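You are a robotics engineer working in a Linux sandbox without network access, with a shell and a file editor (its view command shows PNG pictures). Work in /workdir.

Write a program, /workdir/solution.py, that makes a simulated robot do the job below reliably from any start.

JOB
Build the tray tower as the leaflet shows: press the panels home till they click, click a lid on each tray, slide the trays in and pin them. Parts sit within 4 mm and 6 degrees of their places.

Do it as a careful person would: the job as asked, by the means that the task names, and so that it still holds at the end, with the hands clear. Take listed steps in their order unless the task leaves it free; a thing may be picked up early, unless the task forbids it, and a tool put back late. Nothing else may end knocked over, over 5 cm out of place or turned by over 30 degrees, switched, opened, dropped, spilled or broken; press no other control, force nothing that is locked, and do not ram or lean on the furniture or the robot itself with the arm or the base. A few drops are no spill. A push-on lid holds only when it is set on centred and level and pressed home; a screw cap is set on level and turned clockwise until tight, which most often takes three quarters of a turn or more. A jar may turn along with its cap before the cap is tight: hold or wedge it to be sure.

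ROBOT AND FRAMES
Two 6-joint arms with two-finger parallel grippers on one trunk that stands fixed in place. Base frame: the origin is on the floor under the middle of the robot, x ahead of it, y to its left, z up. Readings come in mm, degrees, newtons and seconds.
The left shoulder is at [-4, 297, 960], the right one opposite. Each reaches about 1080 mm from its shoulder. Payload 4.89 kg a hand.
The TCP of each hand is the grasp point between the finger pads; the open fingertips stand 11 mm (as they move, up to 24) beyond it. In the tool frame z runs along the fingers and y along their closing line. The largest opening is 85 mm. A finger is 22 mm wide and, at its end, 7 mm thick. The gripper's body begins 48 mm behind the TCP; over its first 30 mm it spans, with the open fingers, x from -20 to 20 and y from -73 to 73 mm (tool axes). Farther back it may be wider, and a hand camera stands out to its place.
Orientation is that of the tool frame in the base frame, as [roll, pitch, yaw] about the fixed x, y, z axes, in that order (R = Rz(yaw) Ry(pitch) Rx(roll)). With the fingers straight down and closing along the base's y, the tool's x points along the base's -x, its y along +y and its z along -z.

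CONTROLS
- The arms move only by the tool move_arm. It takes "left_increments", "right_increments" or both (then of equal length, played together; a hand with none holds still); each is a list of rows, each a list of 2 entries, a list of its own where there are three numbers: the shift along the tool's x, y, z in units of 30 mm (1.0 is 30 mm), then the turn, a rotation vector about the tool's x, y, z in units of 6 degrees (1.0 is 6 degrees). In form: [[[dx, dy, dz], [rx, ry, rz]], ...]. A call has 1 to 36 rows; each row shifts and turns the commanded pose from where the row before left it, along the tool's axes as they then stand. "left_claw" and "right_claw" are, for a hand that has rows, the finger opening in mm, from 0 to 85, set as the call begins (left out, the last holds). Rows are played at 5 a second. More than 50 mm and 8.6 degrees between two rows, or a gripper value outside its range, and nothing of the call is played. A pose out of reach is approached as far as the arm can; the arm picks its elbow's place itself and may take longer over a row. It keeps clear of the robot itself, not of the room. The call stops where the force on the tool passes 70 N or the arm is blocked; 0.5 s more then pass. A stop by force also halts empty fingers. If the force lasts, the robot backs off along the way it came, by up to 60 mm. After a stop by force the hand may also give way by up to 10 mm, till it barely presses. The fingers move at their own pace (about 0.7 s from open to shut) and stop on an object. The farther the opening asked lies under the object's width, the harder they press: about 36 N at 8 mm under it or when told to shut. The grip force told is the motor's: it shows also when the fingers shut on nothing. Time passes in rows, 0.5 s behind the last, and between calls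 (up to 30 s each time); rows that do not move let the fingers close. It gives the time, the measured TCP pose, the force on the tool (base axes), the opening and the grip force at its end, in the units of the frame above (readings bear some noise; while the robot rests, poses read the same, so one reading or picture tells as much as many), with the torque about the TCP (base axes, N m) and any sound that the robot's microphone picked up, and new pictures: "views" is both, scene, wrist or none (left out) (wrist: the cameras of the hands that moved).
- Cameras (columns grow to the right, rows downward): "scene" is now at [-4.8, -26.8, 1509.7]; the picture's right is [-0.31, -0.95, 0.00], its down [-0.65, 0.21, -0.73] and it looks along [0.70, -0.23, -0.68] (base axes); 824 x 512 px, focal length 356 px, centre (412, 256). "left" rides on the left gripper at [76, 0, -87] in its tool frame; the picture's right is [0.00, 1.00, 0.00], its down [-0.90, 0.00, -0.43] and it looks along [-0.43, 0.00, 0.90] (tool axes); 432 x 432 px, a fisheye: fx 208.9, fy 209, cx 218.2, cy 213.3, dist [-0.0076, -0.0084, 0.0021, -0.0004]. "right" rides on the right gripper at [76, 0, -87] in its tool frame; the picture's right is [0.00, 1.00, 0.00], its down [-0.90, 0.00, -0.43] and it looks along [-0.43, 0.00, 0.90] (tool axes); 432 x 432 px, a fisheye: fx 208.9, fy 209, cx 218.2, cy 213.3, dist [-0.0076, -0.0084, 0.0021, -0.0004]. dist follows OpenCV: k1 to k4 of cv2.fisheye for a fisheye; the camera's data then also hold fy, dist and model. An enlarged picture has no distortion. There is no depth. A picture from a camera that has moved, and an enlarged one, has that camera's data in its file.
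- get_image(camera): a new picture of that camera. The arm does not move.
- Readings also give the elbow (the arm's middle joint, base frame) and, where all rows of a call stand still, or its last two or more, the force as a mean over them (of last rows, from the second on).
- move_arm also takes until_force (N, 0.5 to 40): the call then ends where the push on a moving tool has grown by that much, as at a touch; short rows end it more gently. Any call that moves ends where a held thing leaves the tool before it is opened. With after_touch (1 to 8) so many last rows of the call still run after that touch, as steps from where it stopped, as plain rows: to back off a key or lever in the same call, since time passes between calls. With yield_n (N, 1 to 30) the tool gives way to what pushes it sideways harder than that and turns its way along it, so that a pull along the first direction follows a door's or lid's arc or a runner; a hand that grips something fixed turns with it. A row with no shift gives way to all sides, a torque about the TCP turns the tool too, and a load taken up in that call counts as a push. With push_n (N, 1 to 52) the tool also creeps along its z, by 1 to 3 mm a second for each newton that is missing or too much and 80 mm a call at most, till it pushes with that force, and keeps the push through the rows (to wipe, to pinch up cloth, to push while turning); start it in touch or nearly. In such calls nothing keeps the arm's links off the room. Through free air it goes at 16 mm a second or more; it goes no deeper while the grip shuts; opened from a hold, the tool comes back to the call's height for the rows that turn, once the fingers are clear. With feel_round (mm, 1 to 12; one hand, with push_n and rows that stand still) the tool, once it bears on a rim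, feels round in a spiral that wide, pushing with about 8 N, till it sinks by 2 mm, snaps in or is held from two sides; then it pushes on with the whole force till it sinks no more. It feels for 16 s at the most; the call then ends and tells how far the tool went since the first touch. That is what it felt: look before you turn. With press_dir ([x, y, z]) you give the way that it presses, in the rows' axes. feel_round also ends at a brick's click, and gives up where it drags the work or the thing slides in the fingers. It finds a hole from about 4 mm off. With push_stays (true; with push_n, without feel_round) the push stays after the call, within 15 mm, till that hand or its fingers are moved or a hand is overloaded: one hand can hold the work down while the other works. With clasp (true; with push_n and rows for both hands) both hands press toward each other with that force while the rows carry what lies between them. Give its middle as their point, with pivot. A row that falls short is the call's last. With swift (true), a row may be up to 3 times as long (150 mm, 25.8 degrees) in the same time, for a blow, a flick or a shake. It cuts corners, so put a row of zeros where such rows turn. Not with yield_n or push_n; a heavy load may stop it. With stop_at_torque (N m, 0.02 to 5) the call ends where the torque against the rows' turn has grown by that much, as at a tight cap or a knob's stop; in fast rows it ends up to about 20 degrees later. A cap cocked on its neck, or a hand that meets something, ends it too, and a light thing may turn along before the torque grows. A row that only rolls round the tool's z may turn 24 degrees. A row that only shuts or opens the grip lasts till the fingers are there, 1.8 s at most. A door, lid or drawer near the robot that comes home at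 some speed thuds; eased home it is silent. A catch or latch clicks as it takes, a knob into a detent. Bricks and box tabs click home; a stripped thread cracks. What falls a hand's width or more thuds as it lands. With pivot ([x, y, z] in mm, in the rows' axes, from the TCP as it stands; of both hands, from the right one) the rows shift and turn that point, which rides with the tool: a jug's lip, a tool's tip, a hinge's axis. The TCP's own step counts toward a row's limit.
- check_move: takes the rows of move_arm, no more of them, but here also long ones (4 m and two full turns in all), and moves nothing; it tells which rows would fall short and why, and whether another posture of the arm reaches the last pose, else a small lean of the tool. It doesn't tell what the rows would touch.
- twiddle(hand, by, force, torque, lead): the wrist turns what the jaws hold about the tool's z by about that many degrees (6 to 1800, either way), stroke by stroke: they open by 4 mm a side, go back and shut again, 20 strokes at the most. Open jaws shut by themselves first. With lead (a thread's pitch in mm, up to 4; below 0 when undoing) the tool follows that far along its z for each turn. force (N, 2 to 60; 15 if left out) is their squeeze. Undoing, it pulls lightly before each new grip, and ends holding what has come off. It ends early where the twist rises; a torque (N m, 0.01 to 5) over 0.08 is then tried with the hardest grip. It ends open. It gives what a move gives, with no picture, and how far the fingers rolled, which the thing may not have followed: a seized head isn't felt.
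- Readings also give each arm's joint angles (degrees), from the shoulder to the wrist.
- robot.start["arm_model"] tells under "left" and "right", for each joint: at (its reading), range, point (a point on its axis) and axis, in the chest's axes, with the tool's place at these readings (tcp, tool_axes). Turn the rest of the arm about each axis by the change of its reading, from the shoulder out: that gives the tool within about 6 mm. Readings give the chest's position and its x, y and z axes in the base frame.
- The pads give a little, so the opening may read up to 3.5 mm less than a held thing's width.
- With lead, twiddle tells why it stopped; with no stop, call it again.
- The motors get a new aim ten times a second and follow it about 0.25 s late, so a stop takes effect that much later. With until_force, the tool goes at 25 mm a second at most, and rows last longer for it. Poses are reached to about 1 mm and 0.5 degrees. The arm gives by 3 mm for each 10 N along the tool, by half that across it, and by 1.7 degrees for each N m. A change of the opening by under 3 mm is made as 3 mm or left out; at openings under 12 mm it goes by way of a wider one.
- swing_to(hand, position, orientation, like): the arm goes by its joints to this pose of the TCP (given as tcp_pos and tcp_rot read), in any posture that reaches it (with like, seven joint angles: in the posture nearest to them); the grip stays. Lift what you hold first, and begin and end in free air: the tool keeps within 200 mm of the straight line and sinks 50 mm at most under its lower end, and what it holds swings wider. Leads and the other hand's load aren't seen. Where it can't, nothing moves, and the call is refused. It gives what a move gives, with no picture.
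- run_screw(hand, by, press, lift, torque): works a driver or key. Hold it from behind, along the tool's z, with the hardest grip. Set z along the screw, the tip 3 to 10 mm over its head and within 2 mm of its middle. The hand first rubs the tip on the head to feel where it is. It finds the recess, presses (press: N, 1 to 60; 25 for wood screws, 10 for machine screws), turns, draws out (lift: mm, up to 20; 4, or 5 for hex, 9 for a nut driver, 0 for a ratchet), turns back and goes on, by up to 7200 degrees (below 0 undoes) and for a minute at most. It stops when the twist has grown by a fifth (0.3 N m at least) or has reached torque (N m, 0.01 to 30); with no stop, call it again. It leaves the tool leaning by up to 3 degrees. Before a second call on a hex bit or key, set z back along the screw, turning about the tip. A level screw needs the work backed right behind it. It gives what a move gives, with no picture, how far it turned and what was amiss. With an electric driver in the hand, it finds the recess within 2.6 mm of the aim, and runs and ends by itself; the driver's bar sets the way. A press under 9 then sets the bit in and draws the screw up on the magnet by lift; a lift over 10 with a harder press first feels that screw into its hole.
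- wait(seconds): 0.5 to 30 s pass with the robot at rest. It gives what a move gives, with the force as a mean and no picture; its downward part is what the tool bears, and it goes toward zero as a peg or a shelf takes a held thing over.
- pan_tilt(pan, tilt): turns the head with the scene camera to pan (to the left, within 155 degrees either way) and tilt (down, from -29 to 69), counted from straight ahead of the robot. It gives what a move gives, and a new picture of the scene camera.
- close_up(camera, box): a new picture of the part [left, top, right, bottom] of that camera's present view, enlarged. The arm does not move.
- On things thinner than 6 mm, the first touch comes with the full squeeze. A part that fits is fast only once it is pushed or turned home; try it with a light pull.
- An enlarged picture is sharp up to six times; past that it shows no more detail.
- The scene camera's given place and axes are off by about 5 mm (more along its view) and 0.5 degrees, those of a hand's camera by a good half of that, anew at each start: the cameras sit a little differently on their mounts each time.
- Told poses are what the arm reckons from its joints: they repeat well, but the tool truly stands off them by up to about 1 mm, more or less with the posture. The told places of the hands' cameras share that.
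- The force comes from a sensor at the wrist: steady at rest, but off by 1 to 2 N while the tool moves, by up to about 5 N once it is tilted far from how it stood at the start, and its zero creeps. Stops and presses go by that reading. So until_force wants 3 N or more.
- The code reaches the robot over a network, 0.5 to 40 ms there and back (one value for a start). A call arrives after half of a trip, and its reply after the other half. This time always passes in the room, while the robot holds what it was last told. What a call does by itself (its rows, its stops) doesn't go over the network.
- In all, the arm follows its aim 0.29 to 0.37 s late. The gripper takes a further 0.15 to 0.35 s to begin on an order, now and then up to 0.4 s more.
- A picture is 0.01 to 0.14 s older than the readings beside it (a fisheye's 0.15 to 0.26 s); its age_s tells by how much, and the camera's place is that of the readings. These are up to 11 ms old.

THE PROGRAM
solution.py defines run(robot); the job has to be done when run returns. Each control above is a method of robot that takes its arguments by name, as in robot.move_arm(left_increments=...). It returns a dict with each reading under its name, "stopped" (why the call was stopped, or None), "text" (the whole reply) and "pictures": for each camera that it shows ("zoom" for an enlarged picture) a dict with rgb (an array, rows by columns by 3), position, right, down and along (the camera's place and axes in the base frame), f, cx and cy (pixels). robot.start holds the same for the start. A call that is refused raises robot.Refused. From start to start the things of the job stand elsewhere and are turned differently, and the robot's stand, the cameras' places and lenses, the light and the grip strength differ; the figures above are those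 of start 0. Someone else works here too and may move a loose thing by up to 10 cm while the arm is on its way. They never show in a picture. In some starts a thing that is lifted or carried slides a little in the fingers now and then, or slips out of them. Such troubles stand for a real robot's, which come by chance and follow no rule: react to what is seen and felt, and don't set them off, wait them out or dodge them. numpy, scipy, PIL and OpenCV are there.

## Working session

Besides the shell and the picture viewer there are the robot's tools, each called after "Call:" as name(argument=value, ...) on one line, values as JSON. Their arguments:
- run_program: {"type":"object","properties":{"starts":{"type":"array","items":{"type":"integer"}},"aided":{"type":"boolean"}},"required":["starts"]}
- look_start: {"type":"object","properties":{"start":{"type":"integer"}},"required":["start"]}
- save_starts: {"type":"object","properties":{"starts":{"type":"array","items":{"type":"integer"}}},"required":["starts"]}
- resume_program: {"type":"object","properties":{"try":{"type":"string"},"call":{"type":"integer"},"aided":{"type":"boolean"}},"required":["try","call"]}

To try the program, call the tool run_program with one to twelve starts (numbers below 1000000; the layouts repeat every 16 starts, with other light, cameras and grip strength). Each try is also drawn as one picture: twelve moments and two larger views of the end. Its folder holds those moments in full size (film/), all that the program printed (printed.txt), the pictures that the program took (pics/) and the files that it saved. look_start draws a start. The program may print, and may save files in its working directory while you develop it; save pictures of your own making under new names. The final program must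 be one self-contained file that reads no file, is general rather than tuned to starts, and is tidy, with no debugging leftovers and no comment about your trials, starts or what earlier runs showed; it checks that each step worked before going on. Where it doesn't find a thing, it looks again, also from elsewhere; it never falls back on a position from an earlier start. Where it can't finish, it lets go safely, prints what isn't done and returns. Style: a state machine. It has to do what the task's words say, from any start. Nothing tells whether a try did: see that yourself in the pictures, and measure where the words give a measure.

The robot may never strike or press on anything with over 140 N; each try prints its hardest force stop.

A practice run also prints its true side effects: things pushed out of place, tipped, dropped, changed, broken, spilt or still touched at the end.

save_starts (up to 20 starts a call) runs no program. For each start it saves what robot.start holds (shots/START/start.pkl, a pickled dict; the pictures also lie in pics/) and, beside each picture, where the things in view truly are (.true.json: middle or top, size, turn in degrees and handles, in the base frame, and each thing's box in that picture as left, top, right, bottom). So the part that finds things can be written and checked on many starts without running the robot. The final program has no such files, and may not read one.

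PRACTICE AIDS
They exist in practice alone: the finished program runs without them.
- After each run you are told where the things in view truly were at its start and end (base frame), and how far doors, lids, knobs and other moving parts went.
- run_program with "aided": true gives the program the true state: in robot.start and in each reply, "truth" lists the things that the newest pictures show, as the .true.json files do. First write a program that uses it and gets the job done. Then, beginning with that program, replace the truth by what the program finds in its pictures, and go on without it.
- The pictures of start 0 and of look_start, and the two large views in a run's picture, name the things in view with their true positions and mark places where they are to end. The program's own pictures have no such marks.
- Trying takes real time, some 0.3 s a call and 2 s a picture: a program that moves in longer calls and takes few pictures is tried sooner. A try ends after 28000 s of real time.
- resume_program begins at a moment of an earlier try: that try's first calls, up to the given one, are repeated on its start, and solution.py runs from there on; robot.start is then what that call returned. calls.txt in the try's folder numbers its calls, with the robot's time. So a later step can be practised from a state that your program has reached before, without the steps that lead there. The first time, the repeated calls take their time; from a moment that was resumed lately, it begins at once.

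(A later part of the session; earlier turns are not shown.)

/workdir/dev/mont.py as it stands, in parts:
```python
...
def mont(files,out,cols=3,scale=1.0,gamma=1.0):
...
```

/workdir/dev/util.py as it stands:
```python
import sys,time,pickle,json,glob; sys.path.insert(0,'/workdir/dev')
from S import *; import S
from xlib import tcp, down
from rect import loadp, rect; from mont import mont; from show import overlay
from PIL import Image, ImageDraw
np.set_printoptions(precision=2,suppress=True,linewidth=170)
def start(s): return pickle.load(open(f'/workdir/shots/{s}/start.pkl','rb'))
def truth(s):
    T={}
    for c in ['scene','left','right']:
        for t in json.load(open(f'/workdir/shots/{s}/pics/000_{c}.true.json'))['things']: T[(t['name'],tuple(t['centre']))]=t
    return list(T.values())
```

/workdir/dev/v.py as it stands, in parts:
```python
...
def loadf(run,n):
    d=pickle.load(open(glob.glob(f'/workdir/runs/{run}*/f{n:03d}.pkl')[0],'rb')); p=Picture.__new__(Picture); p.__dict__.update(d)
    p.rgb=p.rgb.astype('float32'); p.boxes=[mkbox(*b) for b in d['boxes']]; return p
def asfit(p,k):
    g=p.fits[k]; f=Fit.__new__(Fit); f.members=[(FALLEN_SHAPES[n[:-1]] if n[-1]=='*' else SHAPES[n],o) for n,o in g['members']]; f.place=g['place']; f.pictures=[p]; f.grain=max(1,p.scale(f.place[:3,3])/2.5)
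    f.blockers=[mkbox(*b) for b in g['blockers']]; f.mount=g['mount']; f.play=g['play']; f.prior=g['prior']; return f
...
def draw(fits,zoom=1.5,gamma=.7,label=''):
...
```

```bash
cd /workdir; for s in 17 24; do echo == $s; grep -v "^   \(down\|cal \|find\|locate \(lid\|green\|yellow\|red\|blue\|leaf\|table\|top\|block\)\)" runs/020_start$s/log.txt | cut -c1-210 | head -75; done
```

```text
== 17
{'back': [np.float64(35.2801106987749)], 'purple': [np.float64(149.24688175024522)], 'teal': [np.float64(183.29724482929936)]}
   -- SURVEY 0.00 
   table 0.92 0.91 
   table 1.03 0.45 
   -- SEARCH 7.50 
   calibrated left [-1.62 -1.31 -6.43  0.26  0.13  0.27  0.65 -6.1  -0.44 -0.13] 2.14 
   holder back 0.95 138 #6.0
   holder purple 0.92 136 #6.1
   holder teal 0.93 137 #6.2
   holder pin 0.98 43 #6.3
   locate rack [ 4.21 -4.58 -0.54  0.13] 0.93 0.88 274 [0.14 0.11 0.06] #6.4
   locate base [ 0.35 -0.27 -0.88  0.08] 0.97 0.99 174 [0.48 0.19 0.23] #6.8
   locate base [-0.5   0.06  1.98 -0.06] 0.75 0.89 188 [0.49 0.43 0.26] #7.5
   -- PLAN 45.90 
   move back base left (0, 6, 24, 0.0, False, (0, 0, 10)) 30.00 30.00 
   -- PICK 45.90 
   holder back 0.82 153 #8.0
   holder purple 0.96 105 #8.1
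   holder teal 0.79 11 #8.2
   locate rack [-0.37  0.31  0.65 -0.05] 0.99 0.91 249 [0.08 0.06 0.04] #8.3
   grip 6.00 [-0.9 -0.2  0. ] 
   DROP back 35.2801106987749 [495.9 706.9 947.8]
pick: the back does not come up
   -- RECOVER 68.60 
   -- SEARCH 71.20 
   holder purple 0.90 101 #9.0
   holder teal 0.95 101 #9.1
   holder pin 0.96 67 #9.2
   locate rack [-0.06  0.01 -0.47 -0.03] 0.97 0.89 316 [0.15 0.12 0.06] #9.3
   locate base [-0.47 -0.04 -1.46  0.05] 0.90 0.96 144 [0.32 0.17 0.21] #9.10
   holder pin 0.98 41 #10.0
   holder purple 0.96 146 #11.0
   holder teal 0.97 75 #11.1
   holder pin 0.94 67 #11.2
   holder purple 0.88 69 #12.0
   holder teal 0.89 147 #12.1
   holder pin 0.94 68 #12.2
   anyhow back [(np.float64(0.67), 421, 28), (np.float64(0.67), 421, 31), (np.float64(0.66), 418, 29), (np.float64(0.66), 418, 30), (np.float64(0.65), 418, 33)] 
   hunt back (np.float64(0.667458432304038), 421, array([496.13, 706.67, 821.02]), np.float64(0.16289100701561646)) #10.1
   anyhow back [(np.float64(0.67), 519, 1), (np.float64(0.67), 519, 2), (np.float64(0.54), 496, 0), (np.float64(0.54), 496, 3)] 
   examine back (np.float64(0.6705202312138728), 519, array([495.76, 706.96, 826.26]), np.float64(179.7088529599732)) TRUE-prior [ 0.8 -0.7  4.3] -fit [ 0.8 -0.7  4.3] tilt 0 179.70 #13.0
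   holder purple 0.95 151 #14.0
   holder teal 0.51 88 #14.1
   holder pin 0.98 65 #14.2
   locate rack [0.43 0.06 0.21 0.05] 0.96 0.88 192 [0.14 0.17 0.09] #14.3
   locate base [ 0.79  0.45 -0.17 -0.18] 0.99 1.00 188 [0.29 0.18 0.18] #14.8
   locate back [-4.06  2.48  0.13  4.14] 0.82 0.82 132 [0.44 1.03 0.84] #14.10
   -- PLAN 114.60 
   move back None left (135, 40, 54, 4, False, array([ 9.46,  0.  , 20.9 ])) 15.01 11.86 
   -- PICK 114.60 
   locate back [-0.69 -0.63  1.49  0.26] 0.88 0.88 153 [0.11 0.12 0.35] #15.0
   grip 30.00 [-1.3  0.   0.1] 
pick: the back is not held as it should be
   -- RECOVER 129.00 
   -- SEARCH 133.90 
   holder purple 0.91 131 #16.0
   holder teal 0.91 147 #16.1
   holder pin 0.94 67 #16.2
   locate rack [ 0.16 -0.55 -0.95 -0.03] 0.97 0.83 321 [0.21 0.12 0.06] #16.3
   locate base [-0.85 -0.    0.91 -0.5 ] 1.00 1.00 25 [ 2.28 10.    1.12] #16.6
   locate back [ 2.02 12.81 -0.31  0.35] 0.48 0.48 140 [1.4  1.42 0.43] #16.8
   -- PLAN 144.80 
   move back None left (145, 40, 54, 4, False, array([ 9.88,  0.  , 20.21])) 30.00 9.64 
   -- PICK 144.80 
   locate back [ 1.43  0.19 -0.1  -0.37] 0.87 0.87 151 [0.09 0.11 0.24] #17.0
   grip 30.00 [-1.1  0.4  0. ] 
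pick: the back is not held as it should be
   -- RECOVER 161.60 
   -- SEARCH 166.10 
   holder purple 0.87 115 #18.0
   holder teal 0.90 134 #18.1
   holder pin 0.98 66 #18.2
   locate rack [-0.26 -0.42  0.22 -0.01] 0.98 0.86 213 [0.19 0.23 0.08] #18.3
   locate base [-1.21 -1.22 -0.03  0.25] 0.98 0.97 121 [1.64 0.26 0.42] #18.6
   locate back [-0.6   1.46  0.75 -0.38] 0.73 0.73 146 [2.38 0.18 1.05] #18.8
== 24
{'back': [np.float64(51.101643876545985)], 'purple': [np.float64(243.77700322326336)], 'teal': [np.float64(89.4792786766399)]}
   -- SURVEY 0.00 
   table 1.27 1.00 
   table 1.45 0.99 
   -- SEARCH 13.70 
   calibrated right [-0.67  2.61  1.82 -0.05 -0.14 -0.14  2.58 -2.64 -0.42  0.08] 2.04 
   holder back 0.86 126 #6.0
   holder purple 0.90 152 #6.1
   holder teal 0.55 109 #6.2
   holder pin 0.97 67 #6.3
   locate rack [-7.44 13.55 -0.55  0.38] 0.95 0.83 294 [0.13 0.17 0.08] #6.4
   locate base [ 0.03 -0.19  0.22 -0.11] 0.54 0.80 188 [0.22 0.24 0.19] #6.9
   locate base [ 0.72  0.59  0.68 -0.06] 0.98 0.99 188 [0.59 0.6  0.27] #7.5
   locate base [ 0.   -0.    0.19  0.  ] 0.00 0.00 0 [inf inf inf] #8.6
   -- PLAN 55.30 
   move back base right (20, 6, 24, 2.0, False, (0, 0, 10)) 17.07 30.00 
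   -- PICK 55.30 
   holder back 0.83 138 #9.0
   holder purple 0.81 171 #9.1
   holder teal 0.91 92 #9.2
   locate rack [-0.42  0.22  0.3  -0.  ] 0.99 0.87 341 [0.06 0.07 0.04] #9.3
   grip 6.10 [ 0.2 -0.2  0.2] 
   DROP back 51.101643876545985 [835.9  68.8 950.1]
pick: the back does not come up
   -- RECOVER 78.30 
   -- SEARCH 81.10 
   holder purple 0.91 210 #10.0
   holder teal 0.92 103 #10.1
   holder pin 0.94 67 #10.2
   locate rack [ 0.19 -0.22 -0.05 -0.14] 0.77 0.83 255 [0.12 0.16 0.08] #10.3
   locate base [ 0.01  0.09 -0.42 -0.18] 0.74 0.88 188 [0.23 0.23 0.2 ] #10.8
   holder purple 0.93 152 #11.0
   holder teal 0.89 88 #11.1
   holder pin 0.96 52 #11.2
   holder purple 0.87 151 #12.0
   holder teal 0.81 88 #12.1
   holder pin 0.96 55 #12.2
   holder purple 0.91 167 #13.0
   holder teal 0.99 140 #13.1
   holder pin 0.81 67 #13.2
   anyhow back [(np.float64(0.77), 456, 29), (np.float64(0.77), 456, 30), (np.float64(0.8), 378, 32), (np.float64(0.8), 378, 35), (np.float64(0.8), 378, 36)] 
   hunt back (np.float64(0.8015873015873016), 378, array([835.24,  71.2 , 819.98]), np.float64(0.18508477866289652)) #11.3
   anyhow back [(np.float64(0.68), 422, 1), (np.float64(0.68), 422, 2), (np.float64(0.67), 424, 0), (np.float64(0.67), 424, 3)] 
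   examine back (np.float64(0.6745283018867925), 424, array([835.58,  71.71, 819.93]), np.float64(0.13753867885865095)) TRUE-prior [-0.6 -0.7  2.1] -fit [-0.6 -0.7  2.1] tilt 0 0.10 #14.0
   holder purple 0.93 137 #15.0
   holder teal 0.98 133 #15.1
   holder pin 0.85 67 #15.2
   locate rack [ 0.08  0.6  -0.78  0.01] 0.94 0.93 238 [0.17 0.12 0.05] #15.3
   locate base [-0.27 -0.25 -0.23  0.21] 1.00 1.00 157 [0.12 0.14 0.15] #15.9
   locate back [ 0.5  -0.03 -0.01 -0.44] 0.61 0.61 140 [0.55 1.22 0.51] #15.11
   -- PLAN 104.70 
   move back base right (30, 6, 24, 3.0, False, (0, 0, 10)) 30.00 30.00 
   -- PICK 104.70 
   locate back [ 3.07 -1.44 -0.02 -5.03] 0.24 0.24 106 [0.32 3.12 0.41] #16.0
pick: the back is not where it was
   -- RECOVER 107.30 
   -- SEARCH 109.70 
   holder pin 1.00 68 #17.0
   locate rack [ 0.01 -0.66  0.46  0.05] 0.79 0.76 238 [0.15 0.23 0.09] #17.1
   locate base [ 0.07 -0.32 -0.42 -0.08] 1.00 1.00 188 [0.14 0.25 0.15] #17.6
   holder purple 0.93 152 #18.0
   holder teal 0.84 88 #18.1
   holder pin 0.98 50 #18.2
   holder purple 0.88 151 #19.0
   holder teal 0.85 101 #19.1
   holder pin 0.96 57 #19.2
   holder purple 0.90 167 #20.0
   holder teal 0.98 126 #20.1
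   holder pin 0.81 67 #20.2
   anyhow back [(np.float64(0.84), 388, 5), (np.float64(0.84), 388, 6), (np.float64(0.84), 388, 12), (np.float64(0.84), 388, 15), (np.float64(0.84), 388, 16)] 
   hunt back (np.float64(0.8376288659793815), 388, array([835.45,  71.2 , 819.89]), np.float64(0.3504809150102929)) #18.3
   anyhow back [(np.float64(0.71), 493, 1), (np.float64(0.71), 493, 2), (np.float64(0.67), 424, 0), (np.float64(0.67), 424, 3)] 
   examine back (np.float64(0.7099391480730223), 493, array([835.46,  71.64, 825.15]), np.float64(179.91270036969448)) TRUE-prior [ 0.5 -0.6  3.1] -fit [ 0.5 -0.6  3.1] tilt 0 179.90 #21.0
   holder purple 0.90 128 #22.0
   holder teal 0.95 149 #22.1
```

```bash
cd /workdir; cat src/c_vision.py
```

```text
# ---------------------------------------------------------------- pictures and edge fitting

class Picture:
    """One picture with its camera, and the boxes and balls of the robot that block its view."""

    def __init__(self, data, correction=EYE, boxes=(), balls=None):
        self.rgb = np.asarray(data["rgb"], np.float32)
        axes = np.array([data["right"], data["down"], data["along"]], float).T
        self.told = pose(Rotation.from_matrix(axes).as_matrix(), data["position"])
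        self.frame = self.told @ correction
        self.focal = np.array([data["f"], data.get("fy", data["f"])])
        self.middle = np.array([data["cx"], data["cy"]]) - 0.5
        self.bend = data["dist"] if data.get("model") == "fisheye" else None
        self.boxes = list(boxes)
        self.balls = np.zeros((0, 4)) if balls is None else balls

    @property
    def eye(self):
        return self.frame[:3, 3]

    def project(self, points):
        local = (np.asarray(points, float) - self.eye) @ self.frame[:3, :3]
        if self.bend is None:
            return self.middle + self.focal * local[..., :2] / np.maximum(local[..., 2:], 1e-3)
        off = np.maximum(np.hypot(local[..., 0], local[..., 1]), 1e-9)
        angle = np.arctan2(off, local[..., 2])
        angle = angle * (1 + sum(k * angle ** (2 * i + 2) for i, k in enumerate(self.bend)))
        return self.middle + self.focal * local[..., :2] * (angle / off)[..., None]

    def inside(self, pixels, border=2):
        size = np.array(self.rgb.shape[1::-1])
        within = np.all((pixels >= border) & (pixels <= size - 1 - border), axis=-1)
        if self.bend is not None:
            within &= np.linalg.norm(pixels - self.middle, axis=-1) < 1.1 * self.focal[0]
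        return within

    def hidden(self, points, boxes=()):
        covered = Boxes(itertools.chain(self.boxes, boxes)).crossed(points, self.eye)
        ways = unit(points - self.eye)
        for ball in self.balls:
            to_ball = ball[:3] - self.eye
            along = ways @ to_ball
            covered |= (along > 0) & (to_ball @ to_ball - along ** 2 < ball[3] ** 2)
        return covered

    def sample(self, pixels):
        pixels = np.clip(pixels, -10, 5000).astype(np.float32)
        return cv2.remap(self.rgb, pixels[..., 0], pixels[..., 1], cv2.INTER_LINEAR, borderMode=cv2.BORDER_REPLICATE)

    def scale(self, point):
        """Pixels per mm at a point."""
        across = unit(np.cross(point - self.eye, self.frame[:3, 1]))
        return np.linalg.norm(self.project(point + across) - self.project(point))


class Trace:
    """How strong an edge the picture shows across each visible edge point of a placed shape.

    joined are the boxes of the shapes that move with it; blockers are all others.
    """

    def __init__(self, shape, place, picture, joined, blockers, reach, frame):
        points = apply(place, shape.points)
        to_eye = unit(picture.eye - points)
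        tangents, face_a, face_b = (ways @ place[:3, :3].T for ways in (shape.tangents, shape.face_a, shape.face_b))
        across = unit(np.cross(tangents, to_eye))
        bulge = shape.bulge[:, None]
        points = points + bulge * across
        face_a = np.where(bulge != 0, unit(bulge * across + to_eye), face_a)
        face_b = np.where(bulge != 0, unit(bulge * across - to_eye), face_b)
        sees_a, sees_b = dot(face_a, to_eye) > 0, dot(face_b, to_eye) > 0
        pixels = picture.project(points)
        across *= np.sign(dot(across, face_a + face_b))[:, None]
        own = Boxes(box.placed(place) for box in shape.boxes)
        beside = points + 0.8 * across
        outline = (sees_a ^ sees_b) & ~own.crossed(beside - 300 * to_eye, beside + 300 * to_eye)
        keep = np.where(shape.outline_only, outline, sees_a | sees_b) & picture.inside(pixels, 4)
        keep &= ~own.crossed(points + 0.05 * across + 3 * to_eye, picture.eye)
        keep[keep] = ~picture.hidden((points + 0.5 * to_eye)[keep], joined + blockers)
        self.outline = outline[keep]
        self.silhouette = self.outline & ~Boxes(joined).crossed(beside[keep], (beside - 300 * to_eye)[keep])
        self.reach, self.count = reach, int(keep.sum())
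        if not self.count:
            return
        points, pixels = points[keep], pixels[keep]
        along = unit(picture.project(points + tangents[keep]) - pixels)
        normal = along[:, ::-1] * (1, -1)
        normal *= -np.sign(dot(picture.project(points + across[keep]) - pixels, normal))[:, None]
        self.pixels, self.normal = pixels, normal
        self.slopes = np.stack([dot(picture.project(apply(frame @ from_twist(0.01 * step) @ inv(frame), points))
                                    - pixels, normal) / 0.01 for step in np.eye(6)], axis=1)
        steps = np.arange(-reach - 2, reach + 3)
        line = pixels[:, None] + steps[None, :, None] * normal[:, None]
        colours = sum(picture.sample(line + side * along[:, None]) for side in (-1.5, -0.5, 0.5, 1.5)) / 4
        self.change = colours[:, 2:] - colours[:, :-2]
        level = cv2.blur(colours, (9, 1), borderType=cv2.BORDER_REPLICATE)[:, 1:-1]
        contrast = self.change / ((level + level.mean(axis=-1, keepdims=True)) / 2 + 10)
        tinted = (contrast @ shape.tints[keep].transpose(0, 2, 1)).max(axis=-1)
        self.strength = np.where(self.outline[:, None], np.maximum(tinted, 0), np.abs(contrast.mean(axis=-1)))

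    def votes(self, twists, slack):
        """The mean edge strength that each of the small moves would meet."""
        strength = np.minimum(self.strength / 0.35, 1).astype(np.float32)
        strength = cv2.GaussianBlur(cv2.dilate(strength, np.ones((1, 2 * slack + 1))), (0, 1), 0.5 * slack + 0.5)
        rows = np.arange(self.count)[::max(1, self.count // 150)]
        offsets = np.rint(twists @ self.slopes[rows].T).astype(int) + self.reach + 1
        return strength[rows, np.clip(offsets, 0, strength.shape[1] - 1)].mean(axis=1)

    def offsets(self):
        """For each point, the pixels to its edge and how clear that edge is."""
        inner = self.strength[:, 1:-1]
        peaks = (inner >= self.strength[:, :-2]) & (inner >= self.strength[:, 2:])
        steps = np.arange(-self.reach, self.reach + 1)
        best = np.argmax(inner * peaks / (1 + (steps / (0.7 * self.reach)) ** 2), axis=1)
        rows = np.arange(self.count)
        clear = inner[rows, best] * peaks[rows, best]
        near = self.change[rows[:, None], best[:, None] + np.arange(3)]
        before, middle, after = dot(near, unit(near[:, 1])[:, None]).T
        fine = np.clip(0.5 * (after - before) / np.maximum(2 * middle - before - after, 1e-3), -1, 1)
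        return steps[best] + fine, np.clip((clear - 0.04) / 0.1, 0, 1)


class Fit:
    """Moves a shape, or several joined ones, until its edges lie on those in a picture.

    The moves are shifts along and turns about the axes of frame. play gives for each of the six how far it
    may be off; the whole play is searched first. quality is the share of the silhouette that is then found,
    agreement the share of all edges, and telling that of the edges which a shift along x or z would move.
    spread tells how exact each of the six values is.
    """

    def __init__(self, members, place, picture, play, blockers=(), frame=None, more_pictures=()):
        self.members, self.place, self.blockers = members, place, list(blockers)
        self.pictures = [picture, *more_pictures]
        self.play = np.array(play, float)
        self.mount = EYE if frame is None else inv(place) @ frame
        self.grain = max(1.0, picture.scale(place[:3, 3]) / 2.5)   # pixels within which a shape is true
        self.quality, self.agreement, self.telling, self.count, self.silhouette = 0.0, 0.0, 0.0, 0, 0
        self.spread = np.full(6, np.inf)
        for share in (1, 0.25):
            if self.search(share * self.play) < 3 * self.grain:
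                break
        self.refine()

    @property
    def match(self):
        return (self.quality + self.agreement) / 2

    def traces(self, reach):
        boxes = [[box.placed(self.place @ offset) for box in shape.boxes] for shape, offset in self.members]
        found = [Trace(shape, self.place @ offset, picture, sum(boxes[:i] + boxes[i + 1:], []), self.blockers,
                       reach, self.place @ self.mount)
                 for picture in self.pictures for i, (shape, offset) in enumerate(self.members)]
        return [trace for trace in found if trace.count]

    def move(self, twist):
        self.place = self.place @ self.mount @ from_twist(twist) @ inv(self.mount)

    def search(self, play):
        """Takes the best of a grid of moves. Returns the grid's step in pixels."""
        traces = self.traces(1)
        if not traces:
            return 0.0
        sweep = np.percentile(np.abs(np.vstack([trace.slopes for trace in traces])), 90, axis=0) * play
        wide = np.argsort(-sweep)[:4]
        step = max(1.5, sweep[wide].max() / 10)
        ticks = [np.linspace(-1, 1, 2 * min(int(sweep[i] / step), 2 if i == wide[3] else 10) + 1) * play[i]
                 if i in wide and sweep[i] > step else [0.0] for i in range(6)]
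        twists = np.stack(np.meshgrid(*ticks), axis=-1).reshape(-1, 6)
        traces = self.traces(int(min(120, 1.5 * sweep[wide].max() + 4)))
        votes = sum(trace.count * trace.votes(twists, int(step / 2)) for trace in traces)
        votes *= 1 - 0.03 * np.sum((twists / play) ** 2, axis=1)
        self.move(twists[np.argmax(votes)])
        return step

    def refine(self):
        start = self.place
        for reach in (5, 3, 2, 2):
            traces = self.traces(round(reach * self.grain))
            self.count = sum(trace.count for trace in traces)
            if self.count < 8:
                return
            offsets, clear = np.hstack([trace.offsets() for trace in traces])
            offsets, slopes = offsets / self.grain, np.vstack([trace.slopes for trace in traces]) / self.grain
            moved = to_twist(inv(start @ self.mount) @ self.place @ self.mount)
            twist = np.zeros(6)
            for width in (1.0, 0.5, 0.3, 0.25, 0.25):
                weights = clear / (1 + ((offsets - slopes @ twist) / (width * reach)) ** 2) ** 2
                normal = slopes.T @ (slopes * weights[:, None]) + np.diag(self.play ** -2)
                twist = np.linalg.solve(normal, slopes.T @ (weights * offsets) - moved / self.play ** 2)
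            self.move(twist)
        good = (np.abs(offsets - slopes @ twist) < 1.2) & (clear > 0.5)
        silhouette = np.hstack([trace.silhouette for trace in traces])
        self.silhouette = int(silhouette.sum())
        self.quality = good[silhouette].sum() / max(self.silhouette, 1)
        self.agreement = good.mean()
        weights = slopes[:, 0] ** 2 + slopes[:, 2] ** 2
        self.telling = good @ weights / weights.sum()
        self.spread = np.sqrt(np.diag(np.linalg.inv(normal)))
```

```bash
cd /workdir/dev; python3 - <<'E'
from v import *
ims=[]
for run,n in (('020_start17',13),('020_start17',15),('020_start24',14),('020_start24',16),('020_start24',21),('020_start24',9)):
    p=loadf(run,n); ims.append(draw([asfit(p,0)],1.25,label=run+' '+str(n)))
mont(ims,'/workdir/m0.png',3)
E
cat ../src/e_survey.py
```

```text
# ---------------------------------------------------------------- finding things

COLOURS = {  # against the table, as logs: red over green, blue over green, brightness; the play in hue and in brightness
    "white": (-0.13, 0.13, 0.65, 0.14, 0.38), "wood": (-0.03, -0.08, 0.36, 0.08, 0.25),
    "grey": (-0.16, 0.18, -0.05, 0.11, 0.55), "black": (-0.10, 0.11, -1.10, 0.30, 0.55),
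    "steel": (-0.13, 0.13, 0.10, 0.14, 0.70), "teal": (-0.88, 0.13, -0.50, 0.45, 1.00),
    "purple": (0.30, 0.80, -0.20, 0.38, 0.80), "green": (-1.03, -0.42, -0.40, 0.38, 0.80),
    "yellow": (0.06, -1.20, 0.00, 0.70, 0.80), "red": (1.18, 0.24, -0.60, 0.60, 0.80),
    "blue": (-0.58, 0.87, -0.30, 0.45, 0.80), "brown": (0.00, 0.00, -0.10, 0.09, 0.35),
}


def levelled(place):
    return flat(place[0, 3], place[1, 3], TABLE_HEIGHT, heading(place))


def grounded(place, eye):
    """The pose moved along the line of sight until it stands on the table."""
    way = place[:3, 3] - eye
    return levelled(shift(*(way * (TABLE_HEIGHT - place[2, 3]) / way[2])) @ place)


class Plan:
    """A picture redrawn as a level plane seen from above: rows run along the frame's x, columns along its y."""

    def __init__(self, picture, frame, xs, ys, step, blockers=()):
        self.frame, self.step = frame @ shift(xs[0], ys[0]), step
        grid = np.stack(np.meshgrid(np.arange(0, xs[1] - xs[0], step), np.arange(0, ys[1] - ys[0], step), [0.0],
                                    indexing="ij"), axis=-1)[:, :, 0]
        self.picture, self.points = picture, apply(self.frame, grid)
        pixels = picture.project(self.points)
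        self.logs = np.log(picture.sample(pixels) + 10)
        self.seen = picture.inside(pixels) & ~self.behind(blockers)

    def behind(self, blockers):
        """Where the robot or one of the boxes hides the plane."""
        rows, columns, _ = self.points.shape
        return self.picture.hidden(self.points[::3, ::3], blockers).repeat(3, 0).repeat(3, 1)[:rows, :columns]

    def place(self, row, column, yaw):
        return self.frame @ flat(row * self.step, column * self.step, 0, yaw)


def find_table(pictures, facing):
    """The table's frame: origin at its front corner by the wall, x to the back, y to the left."""
    step = 5.0
    depth, width = (int(size / step) for size in TABLE_SIZE)
    plans = [Plan(picture, flat(0, 0, TABLE_HEIGHT, facing), (-400, 1900), (-1150, 1150), step) for picture in pictures]
    middle = (plans[0].seen.shape[1] / 2, plans[0].seen.shape[0] / 2)

    def attempt(yaw):
        warp = cv2.getRotationMatrix2D(middle, -yaw, 1)
        sides = []
        for axis, length in ((0, width), (1, depth)):
            clear = 0
            for plan in plans:
                logs = cv2.warpAffine(plan.logs, warp, plan.seen.shape[::-1])
                seen = cv2.warpAffine(plan.seen.astype(np.float32), warp, plan.seen.shape[::-1]) > 0.99
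                change = np.roll(logs, -1, axis) - np.roll(logs, 1, axis)
                change = np.clip(change, -0.25, 0.25) * (np.roll(seen, -1, axis) & np.roll(seen, 1, axis))[..., None]
                mean = cv2.blur(change, (length, 1) if axis == 0 else (1, length), anchor=(0, 0), borderType=cv2.BORDER_CONSTANT)
                clear = clear + np.stack([mean.mean(axis=-1), 2 * (mean[..., 2] - mean[..., 0])])
            sides.append(np.sqrt(np.abs(clear)) * np.sign(clear))
        across, along = sides
        score = (across[0, :-depth, :-width] + np.abs(across[0, depth:, :-width]) / 2
                 - along[0, :-depth, :-width] + along[1, :-depth, width:])
        row, column = np.unravel_index(np.argmax(score), score.shape)
        x, y = cv2.invertAffineTransform(warp) @ (column, row, 1)
        return score[row, column], yaw, plans[0].place(y, x, yaw)

    _, rough, _ = max((attempt(yaw) for yaw in np.arange(-44, 45, 2.0)), key=lambda found: found[0])
    score, _, frame = max((attempt(rough + yaw) for yaw in np.arange(-1, 1.1, 0.5)), key=lambda found: found[0])
    return frame, score


class Finder:
    """Looks all over the table in one picture: first for a part's colours, then for its edges."""

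    def __init__(self, picture, table, blockers, step=4.0, size=TABLE_SIZE):
        self.picture, self.table, self.blockers, self.step, self.size = picture, table, blockers, step, size
        self.plans = {}
        plan = self.plan(0)
        front = slice(0, len(plan.seen) * 3 // 5)
        bare = plan.logs[front][plan.seen[front]]
        self.ground = np.median(bare, axis=0) if len(bare) else np.zeros(3)

    def plan(self, height):
        if height not in self.plans:
            self.plans[height] = Plan(self.picture, self.table @ shift(z=height), (0, self.size[0]),
                                      (0, self.size[1]), self.step, self.blockers)
        return self.plans[height]

    def likeness(self, colour, height):
        """How much each spot at a height looks like the colour, and whether it is in view."""
        plan = self.plan(height)
        red, green, blue = np.moveaxis(plan.logs - self.ground, -1, 0)
        reddish, bluish, bright, hue_play, bright_play = COLOURS[colour]
        off = (((red - green - reddish) ** 2 + (blue - green - bluish) ** 2) / hue_play ** 2
               + ((red + green + blue) / 3 - bright) ** 2 / bright_play ** 2)
        return np.dstack([plan.seen / (1 + off ** 3), plan.seen]).astype(np.float32)

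    def signs(self, colour):
        """From -1 to 1: how much each spot speaks for the colour. The pin's colours show against what is round them."""
        plan, likeness = self.plan(0), self.likeness(colour, 0)[..., 0]
        if colour in ("steel", "black"):
            channel, span = (2, 18) if colour == "steel" else (0, 46)
            levels = (45 * plan.logs[..., channel]).astype(np.uint8)
            darker = cv2.medianBlur(levels, int(span / self.step) | 1).astype(np.float32) - levels
            likeness = np.abs(darker) / 10 if colour == "steel" else cv2.blur(darker, (5, 5)) * likeness / 24
        return (2 * np.clip(likeness, 0, 1) - 1) * plan.seen

    def sections(self, members):
        """Level cuts through the coloured boxes, as masks round the origin, by colour and height."""
        cuts = []
        for shape, offset in members:
            for box, colour in shape.coloured:
                corners = box.placed(offset).wire(1000)
                low, high = corners.min(axis=0), corners.max(axis=0)
                if np.prod(high[:2] - low[:2]) > 100 and min(box.half) > 0.9:
                    shares = (0.5,) if high[2] - low[2] < 60 else (0.3, 0.8)
                    cuts += [(4 * round((low[2] + share * (high[2] - low[2])) / 4), colour, low[:2], high[:2])
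                             for share in shares]
        half = int(max(np.linalg.norm(np.maximum(-low, high)) for _, _, low, high in cuts) / self.step) + 6
        ticks = self.step * np.arange(-half, half + 1)
        masks = {}
        for height, colour, low, high in sorted(cuts, key=lambda cut: cut[0]):
            rows, columns = (np.clip(np.minimum(ticks - low[i], high[i] - ticks) / self.step + 0.5, 0, 1) for i in (0, 1))
            mask = np.outer(rows, columns).astype(np.float32)
            for key in masks:
                if key[0] != colour:
                    masks[key] *= 1 - mask
            masks[colour, height] = np.maximum(masks.get((colour, height), 0), mask)
        return masks

    def guesses(self, members, count, swing):
        """The poses at which the colours fit best, each with its score."""
        masks = self.sections(members)
        areas = {key: mask.sum() for key, mask in masks.items()}
        main = max(areas, key=areas.get)
        whole = np.maximum.reduce(list(masks.values()))
        ring = cv2.dilate(whole, np.ones((9, 9))) - cv2.dilate(whole, np.ones((5, 5)))
        weights = {key: np.sqrt(area) for key, area in areas.items() if area > 3}
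        terms = [(self.likeness(*key), masks[key], weight / sum(weights.values())) for key, weight in weights.items()]
        terms.append((self.likeness(*main), ring, -0.7))
        yaws = np.arange(-swing, swing, 10 if len(whole) < 80 else 5)
        scores = np.zeros((len(yaws),) + self.plan(0).seen.shape, np.float32)
        for score, yaw in zip(scores, yaws):
            warp = cv2.getRotationMatrix2D(((len(whole) - 1) / 2,) * 2, float(yaw), 1)
            for likeness, mask, weight in terms:
                sums = cv2.filter2D(likeness, -1, cv2.warpAffine(mask / mask.sum(), warp, mask.shape),
                                    borderType=cv2.BORDER_CONSTANT)
                score += weight * sums[..., 0] / np.maximum(sums[..., 1], 0.7)
        for _ in range(count):
            index, row, column = np.unravel_index(np.argmax(scores), scores.shape)
            yield scores[index, row, column], self.plan(0).place(row, column, yaws[index])
            scores[np.abs(wrap(yaws - yaws[index])) < 35, max(row - 7, 0):row + 8, max(column - 7, 0):column + 9] = -1

    def find(self, members, last=None, count=4, swing=180):
        """The pose at which the shapes stand on the table, or None. last is where they stood before."""
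        length = np.ptp(members[0][0].wire, axis=0)
        tries = [(score, place, (14, max(14, length[1] / 10), 4, 0.3, 0.3, 9))
                 for score, place in self.guesses(members, count, swing) if score > 0.3]
        if last is not None and len(members) > 2:
            tries += [(0.3, shift(x, y) @ levelled(last) @ turn("z", yaw), (26, 26, 3, 0.3, 0.3, 14))
                      for x, y, yaw in itertools.product(range(-90, 91, 45), range(-90, 91, 45), (0, 25, -25))]
        best, best_mark = None, 0.0
        for score, place, play in tries:
            if Boxes(self.blockers).clearance(place[None, None, :3, 3])[0] < 10:
                continue
            fit = Fit(members, place, self.picture, play, self.blockers)
            mark = 2 * fit.match + score
            if fit.match > 0.65 and fit.silhouette > 30 and mark > best_mark:
                best, best_mark = grounded(fit.place, self.picture.eye), mark
        return best


def skin(members, count):
    """Spots all over the coloured faces of joined shapes: places, normals times area, and colours."""
    faces = [(box.placed(offset), colour, axis, side) for shape, offset in members for box, colour in shape.coloured
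             for axis in range(3) for side in (1, -1)]
    areas = np.cumsum([4 * np.prod(box.half) / box.half[axis] for box, _, axis, _ in faces])
    solids = Boxes(box.placed(offset) for shape, offset in members for box in shape.boxes)
    spots = []
    for number in np.arange(count) + 0.5:
        box, colour, axis, side = faces[np.searchsorted(areas, areas[-1] * number / count)]
        local = 2 * (number * np.array([0.819, 0.671, 0.550]) % 1) - 1
        local[axis] = side
        place, normal = apply(box.frame, local * box.half), side * box.frame[:3, axis]
        if solids.clearance((place + normal)[None, None])[0] > 0:
            spots.append((place, normal * areas[-1] / count, colour))
    return [np.array(column) for column in zip(*spots)]


class Swarm:
    """Finds a fallen part, in whatever attitude: many poses vie to cover the most of its colours in all pictures.

    Where other things stand, its colours prove little; behind tall ones their lack proves nothing, nor do posters.
    """

    STEP = 2.0
    AREA = TABLE_SIZE

    def __init__(self, members, pictures, table, others, posters):
        self.table, self.chance = table, np.random.default_rng(0)
        self.spots, self.normals, colours = skin(members, 160)
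        palette, self.colours = np.unique(colours, return_inverse=True)
        tall = [box for box in others if box.wire(1000)[:, 2].max() > TABLE_HEIGHT + 40]
        self.views = []
        for picture in pictures:
            finder = Finder(picture, table, posters, self.STEP, self.AREA)
            plan = finder.plan(0)
            signs = np.clip([finder.signs(colour) for colour in palette], plan.behind(tall) - 1.0, 1 - 0.7 * plan.behind(others))
            self.views.append((apply(inv(table), picture.eye), np.pad(signs, ((0, 0), (1, 1), (1, 1)))))

    def signs(self, view, points, colours):
        """From -1 to 1: how much the picture speaks for these colours at the points, given in the table's frame."""
        eye, signs = view
        ways = points - eye
        cells = (eye[:2] - ways[..., :2] * eye[2] / np.minimum(ways[..., 2:], -1)) / self.STEP + 1.5
        cells = np.clip(cells, 0, np.array(signs.shape[1:]) - 1).astype(int)
        return np.where(points[..., 2] < -3, -1.0, signs[colours, cells[..., 0], cells[..., 1]])

    def scores(self, turns, places):
        axes = turns.as_matrix().transpose(0, 2, 1)
        points, normals = self.spots @ axes + places[:, None], self.normals @ axes
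        total = 0
        for view in self.views:
            to_eye = view[0] - points
            sizes = np.maximum(dot(normals, to_eye), 0) / dot(to_eye, to_eye) ** 1.5
            cover = dot(sizes, self.signs(view, points, self.colours))
            total += np.sign(cover) * np.sqrt(np.abs(cover))
        return total

    def seeds(self, count):
        """Random poses, each of which puts one spot of the part where all pictures show that spot's colour."""
        points = self.chance.uniform(0, self.AREA + (110,), (600000, 3))
        spots = self.chance.integers(len(self.spots), size=len(points))
        support = sum(self.signs(view, points, self.colours[spots]) for view in self.views)
        best = np.argsort(-support)[:count // 5].repeat(5)
        turns = Rotation.from_quat(self.chance.normal(size=(len(best), 4)))
        return turns, points[best] - turns.apply(self.spots[spots[best]])

    def poses(self, count):
        """The best poses, in the room's frame."""
        turns, places = self.seeds(10000)
        scores = self.scores(turns, places)
        for size, spread in zip(np.geomspace(2000, 40, 24).astype(int), np.geomspace(20, 2, 24)):
            best = np.argsort(-scores)[:size]
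            turns, places, scores = turns[best], places[best], scores[best]
            for _ in range(min(2000 // size, 10) + 1):
                pivots = self.spots[self.chance.integers(len(self.spots), size=size)]
                steps = self.chance.normal(size=(size, 6)) * self.chance.uniform(0, spread, (size, 1))
                new_turns = Rotation.from_rotvec(steps[:, 3:], degrees=True) * turns
                new_places = places + steps[:, :3] + turns.apply(pivots) - new_turns.apply(pivots)
                new_scores = self.scores(new_turns, new_places)
                better = (new_scores > scores)[:, None]
                turns = Rotation.from_quat(np.where(better, new_turns.as_quat(), turns.as_quat()))
                places, scores = np.where(better, new_places, places), np.maximum(scores, new_scores)
        found = []
        for i in np.argsort(-scores):
            place = self.table @ pose(turns[i].as_matrix(), places[i])
            spots = apply(place, self.spots)
            if all(cdist(spots, apply(other, self.spots)).min(axis=1).max() > 15 for other in found):
                found.append(place)
        return found[:count]


class PinSwarm(Swarm):
    """The pin is too thin to be hit upon by chance, and may roll to the next table."""

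    AREA = (TABLE_SIZE[0], TABLE_SIZE[1] + 100)

    def seeds(self, count):
        """Poses in all directions round the spots that look the most like its head."""
        points = self.chance.uniform(0, self.AREA + (PIN_LENGTH,), (1500000, 3))
        support = sum(self.signs(view, points, self.colours[np.argmax(self.spots[:, 2])]) for view in self.views)
        points = points[np.argsort(-support)[:3000]]
        heads = []
        while len(points) and len(heads) < 8:
            near = np.linalg.norm(points - points[0], axis=1) < 20
            heads.append(points[near][:20].mean(axis=0))
            points = points[~near]
        heads = np.repeat(heads, count // 2, axis=0)
        turns = Rotation.from_quat(self.chance.normal(size=(len(heads), 4)))
        return turns, heads - turns.apply((0, 0, PIN_LENGTH - PIN_HEAD / 2))
```

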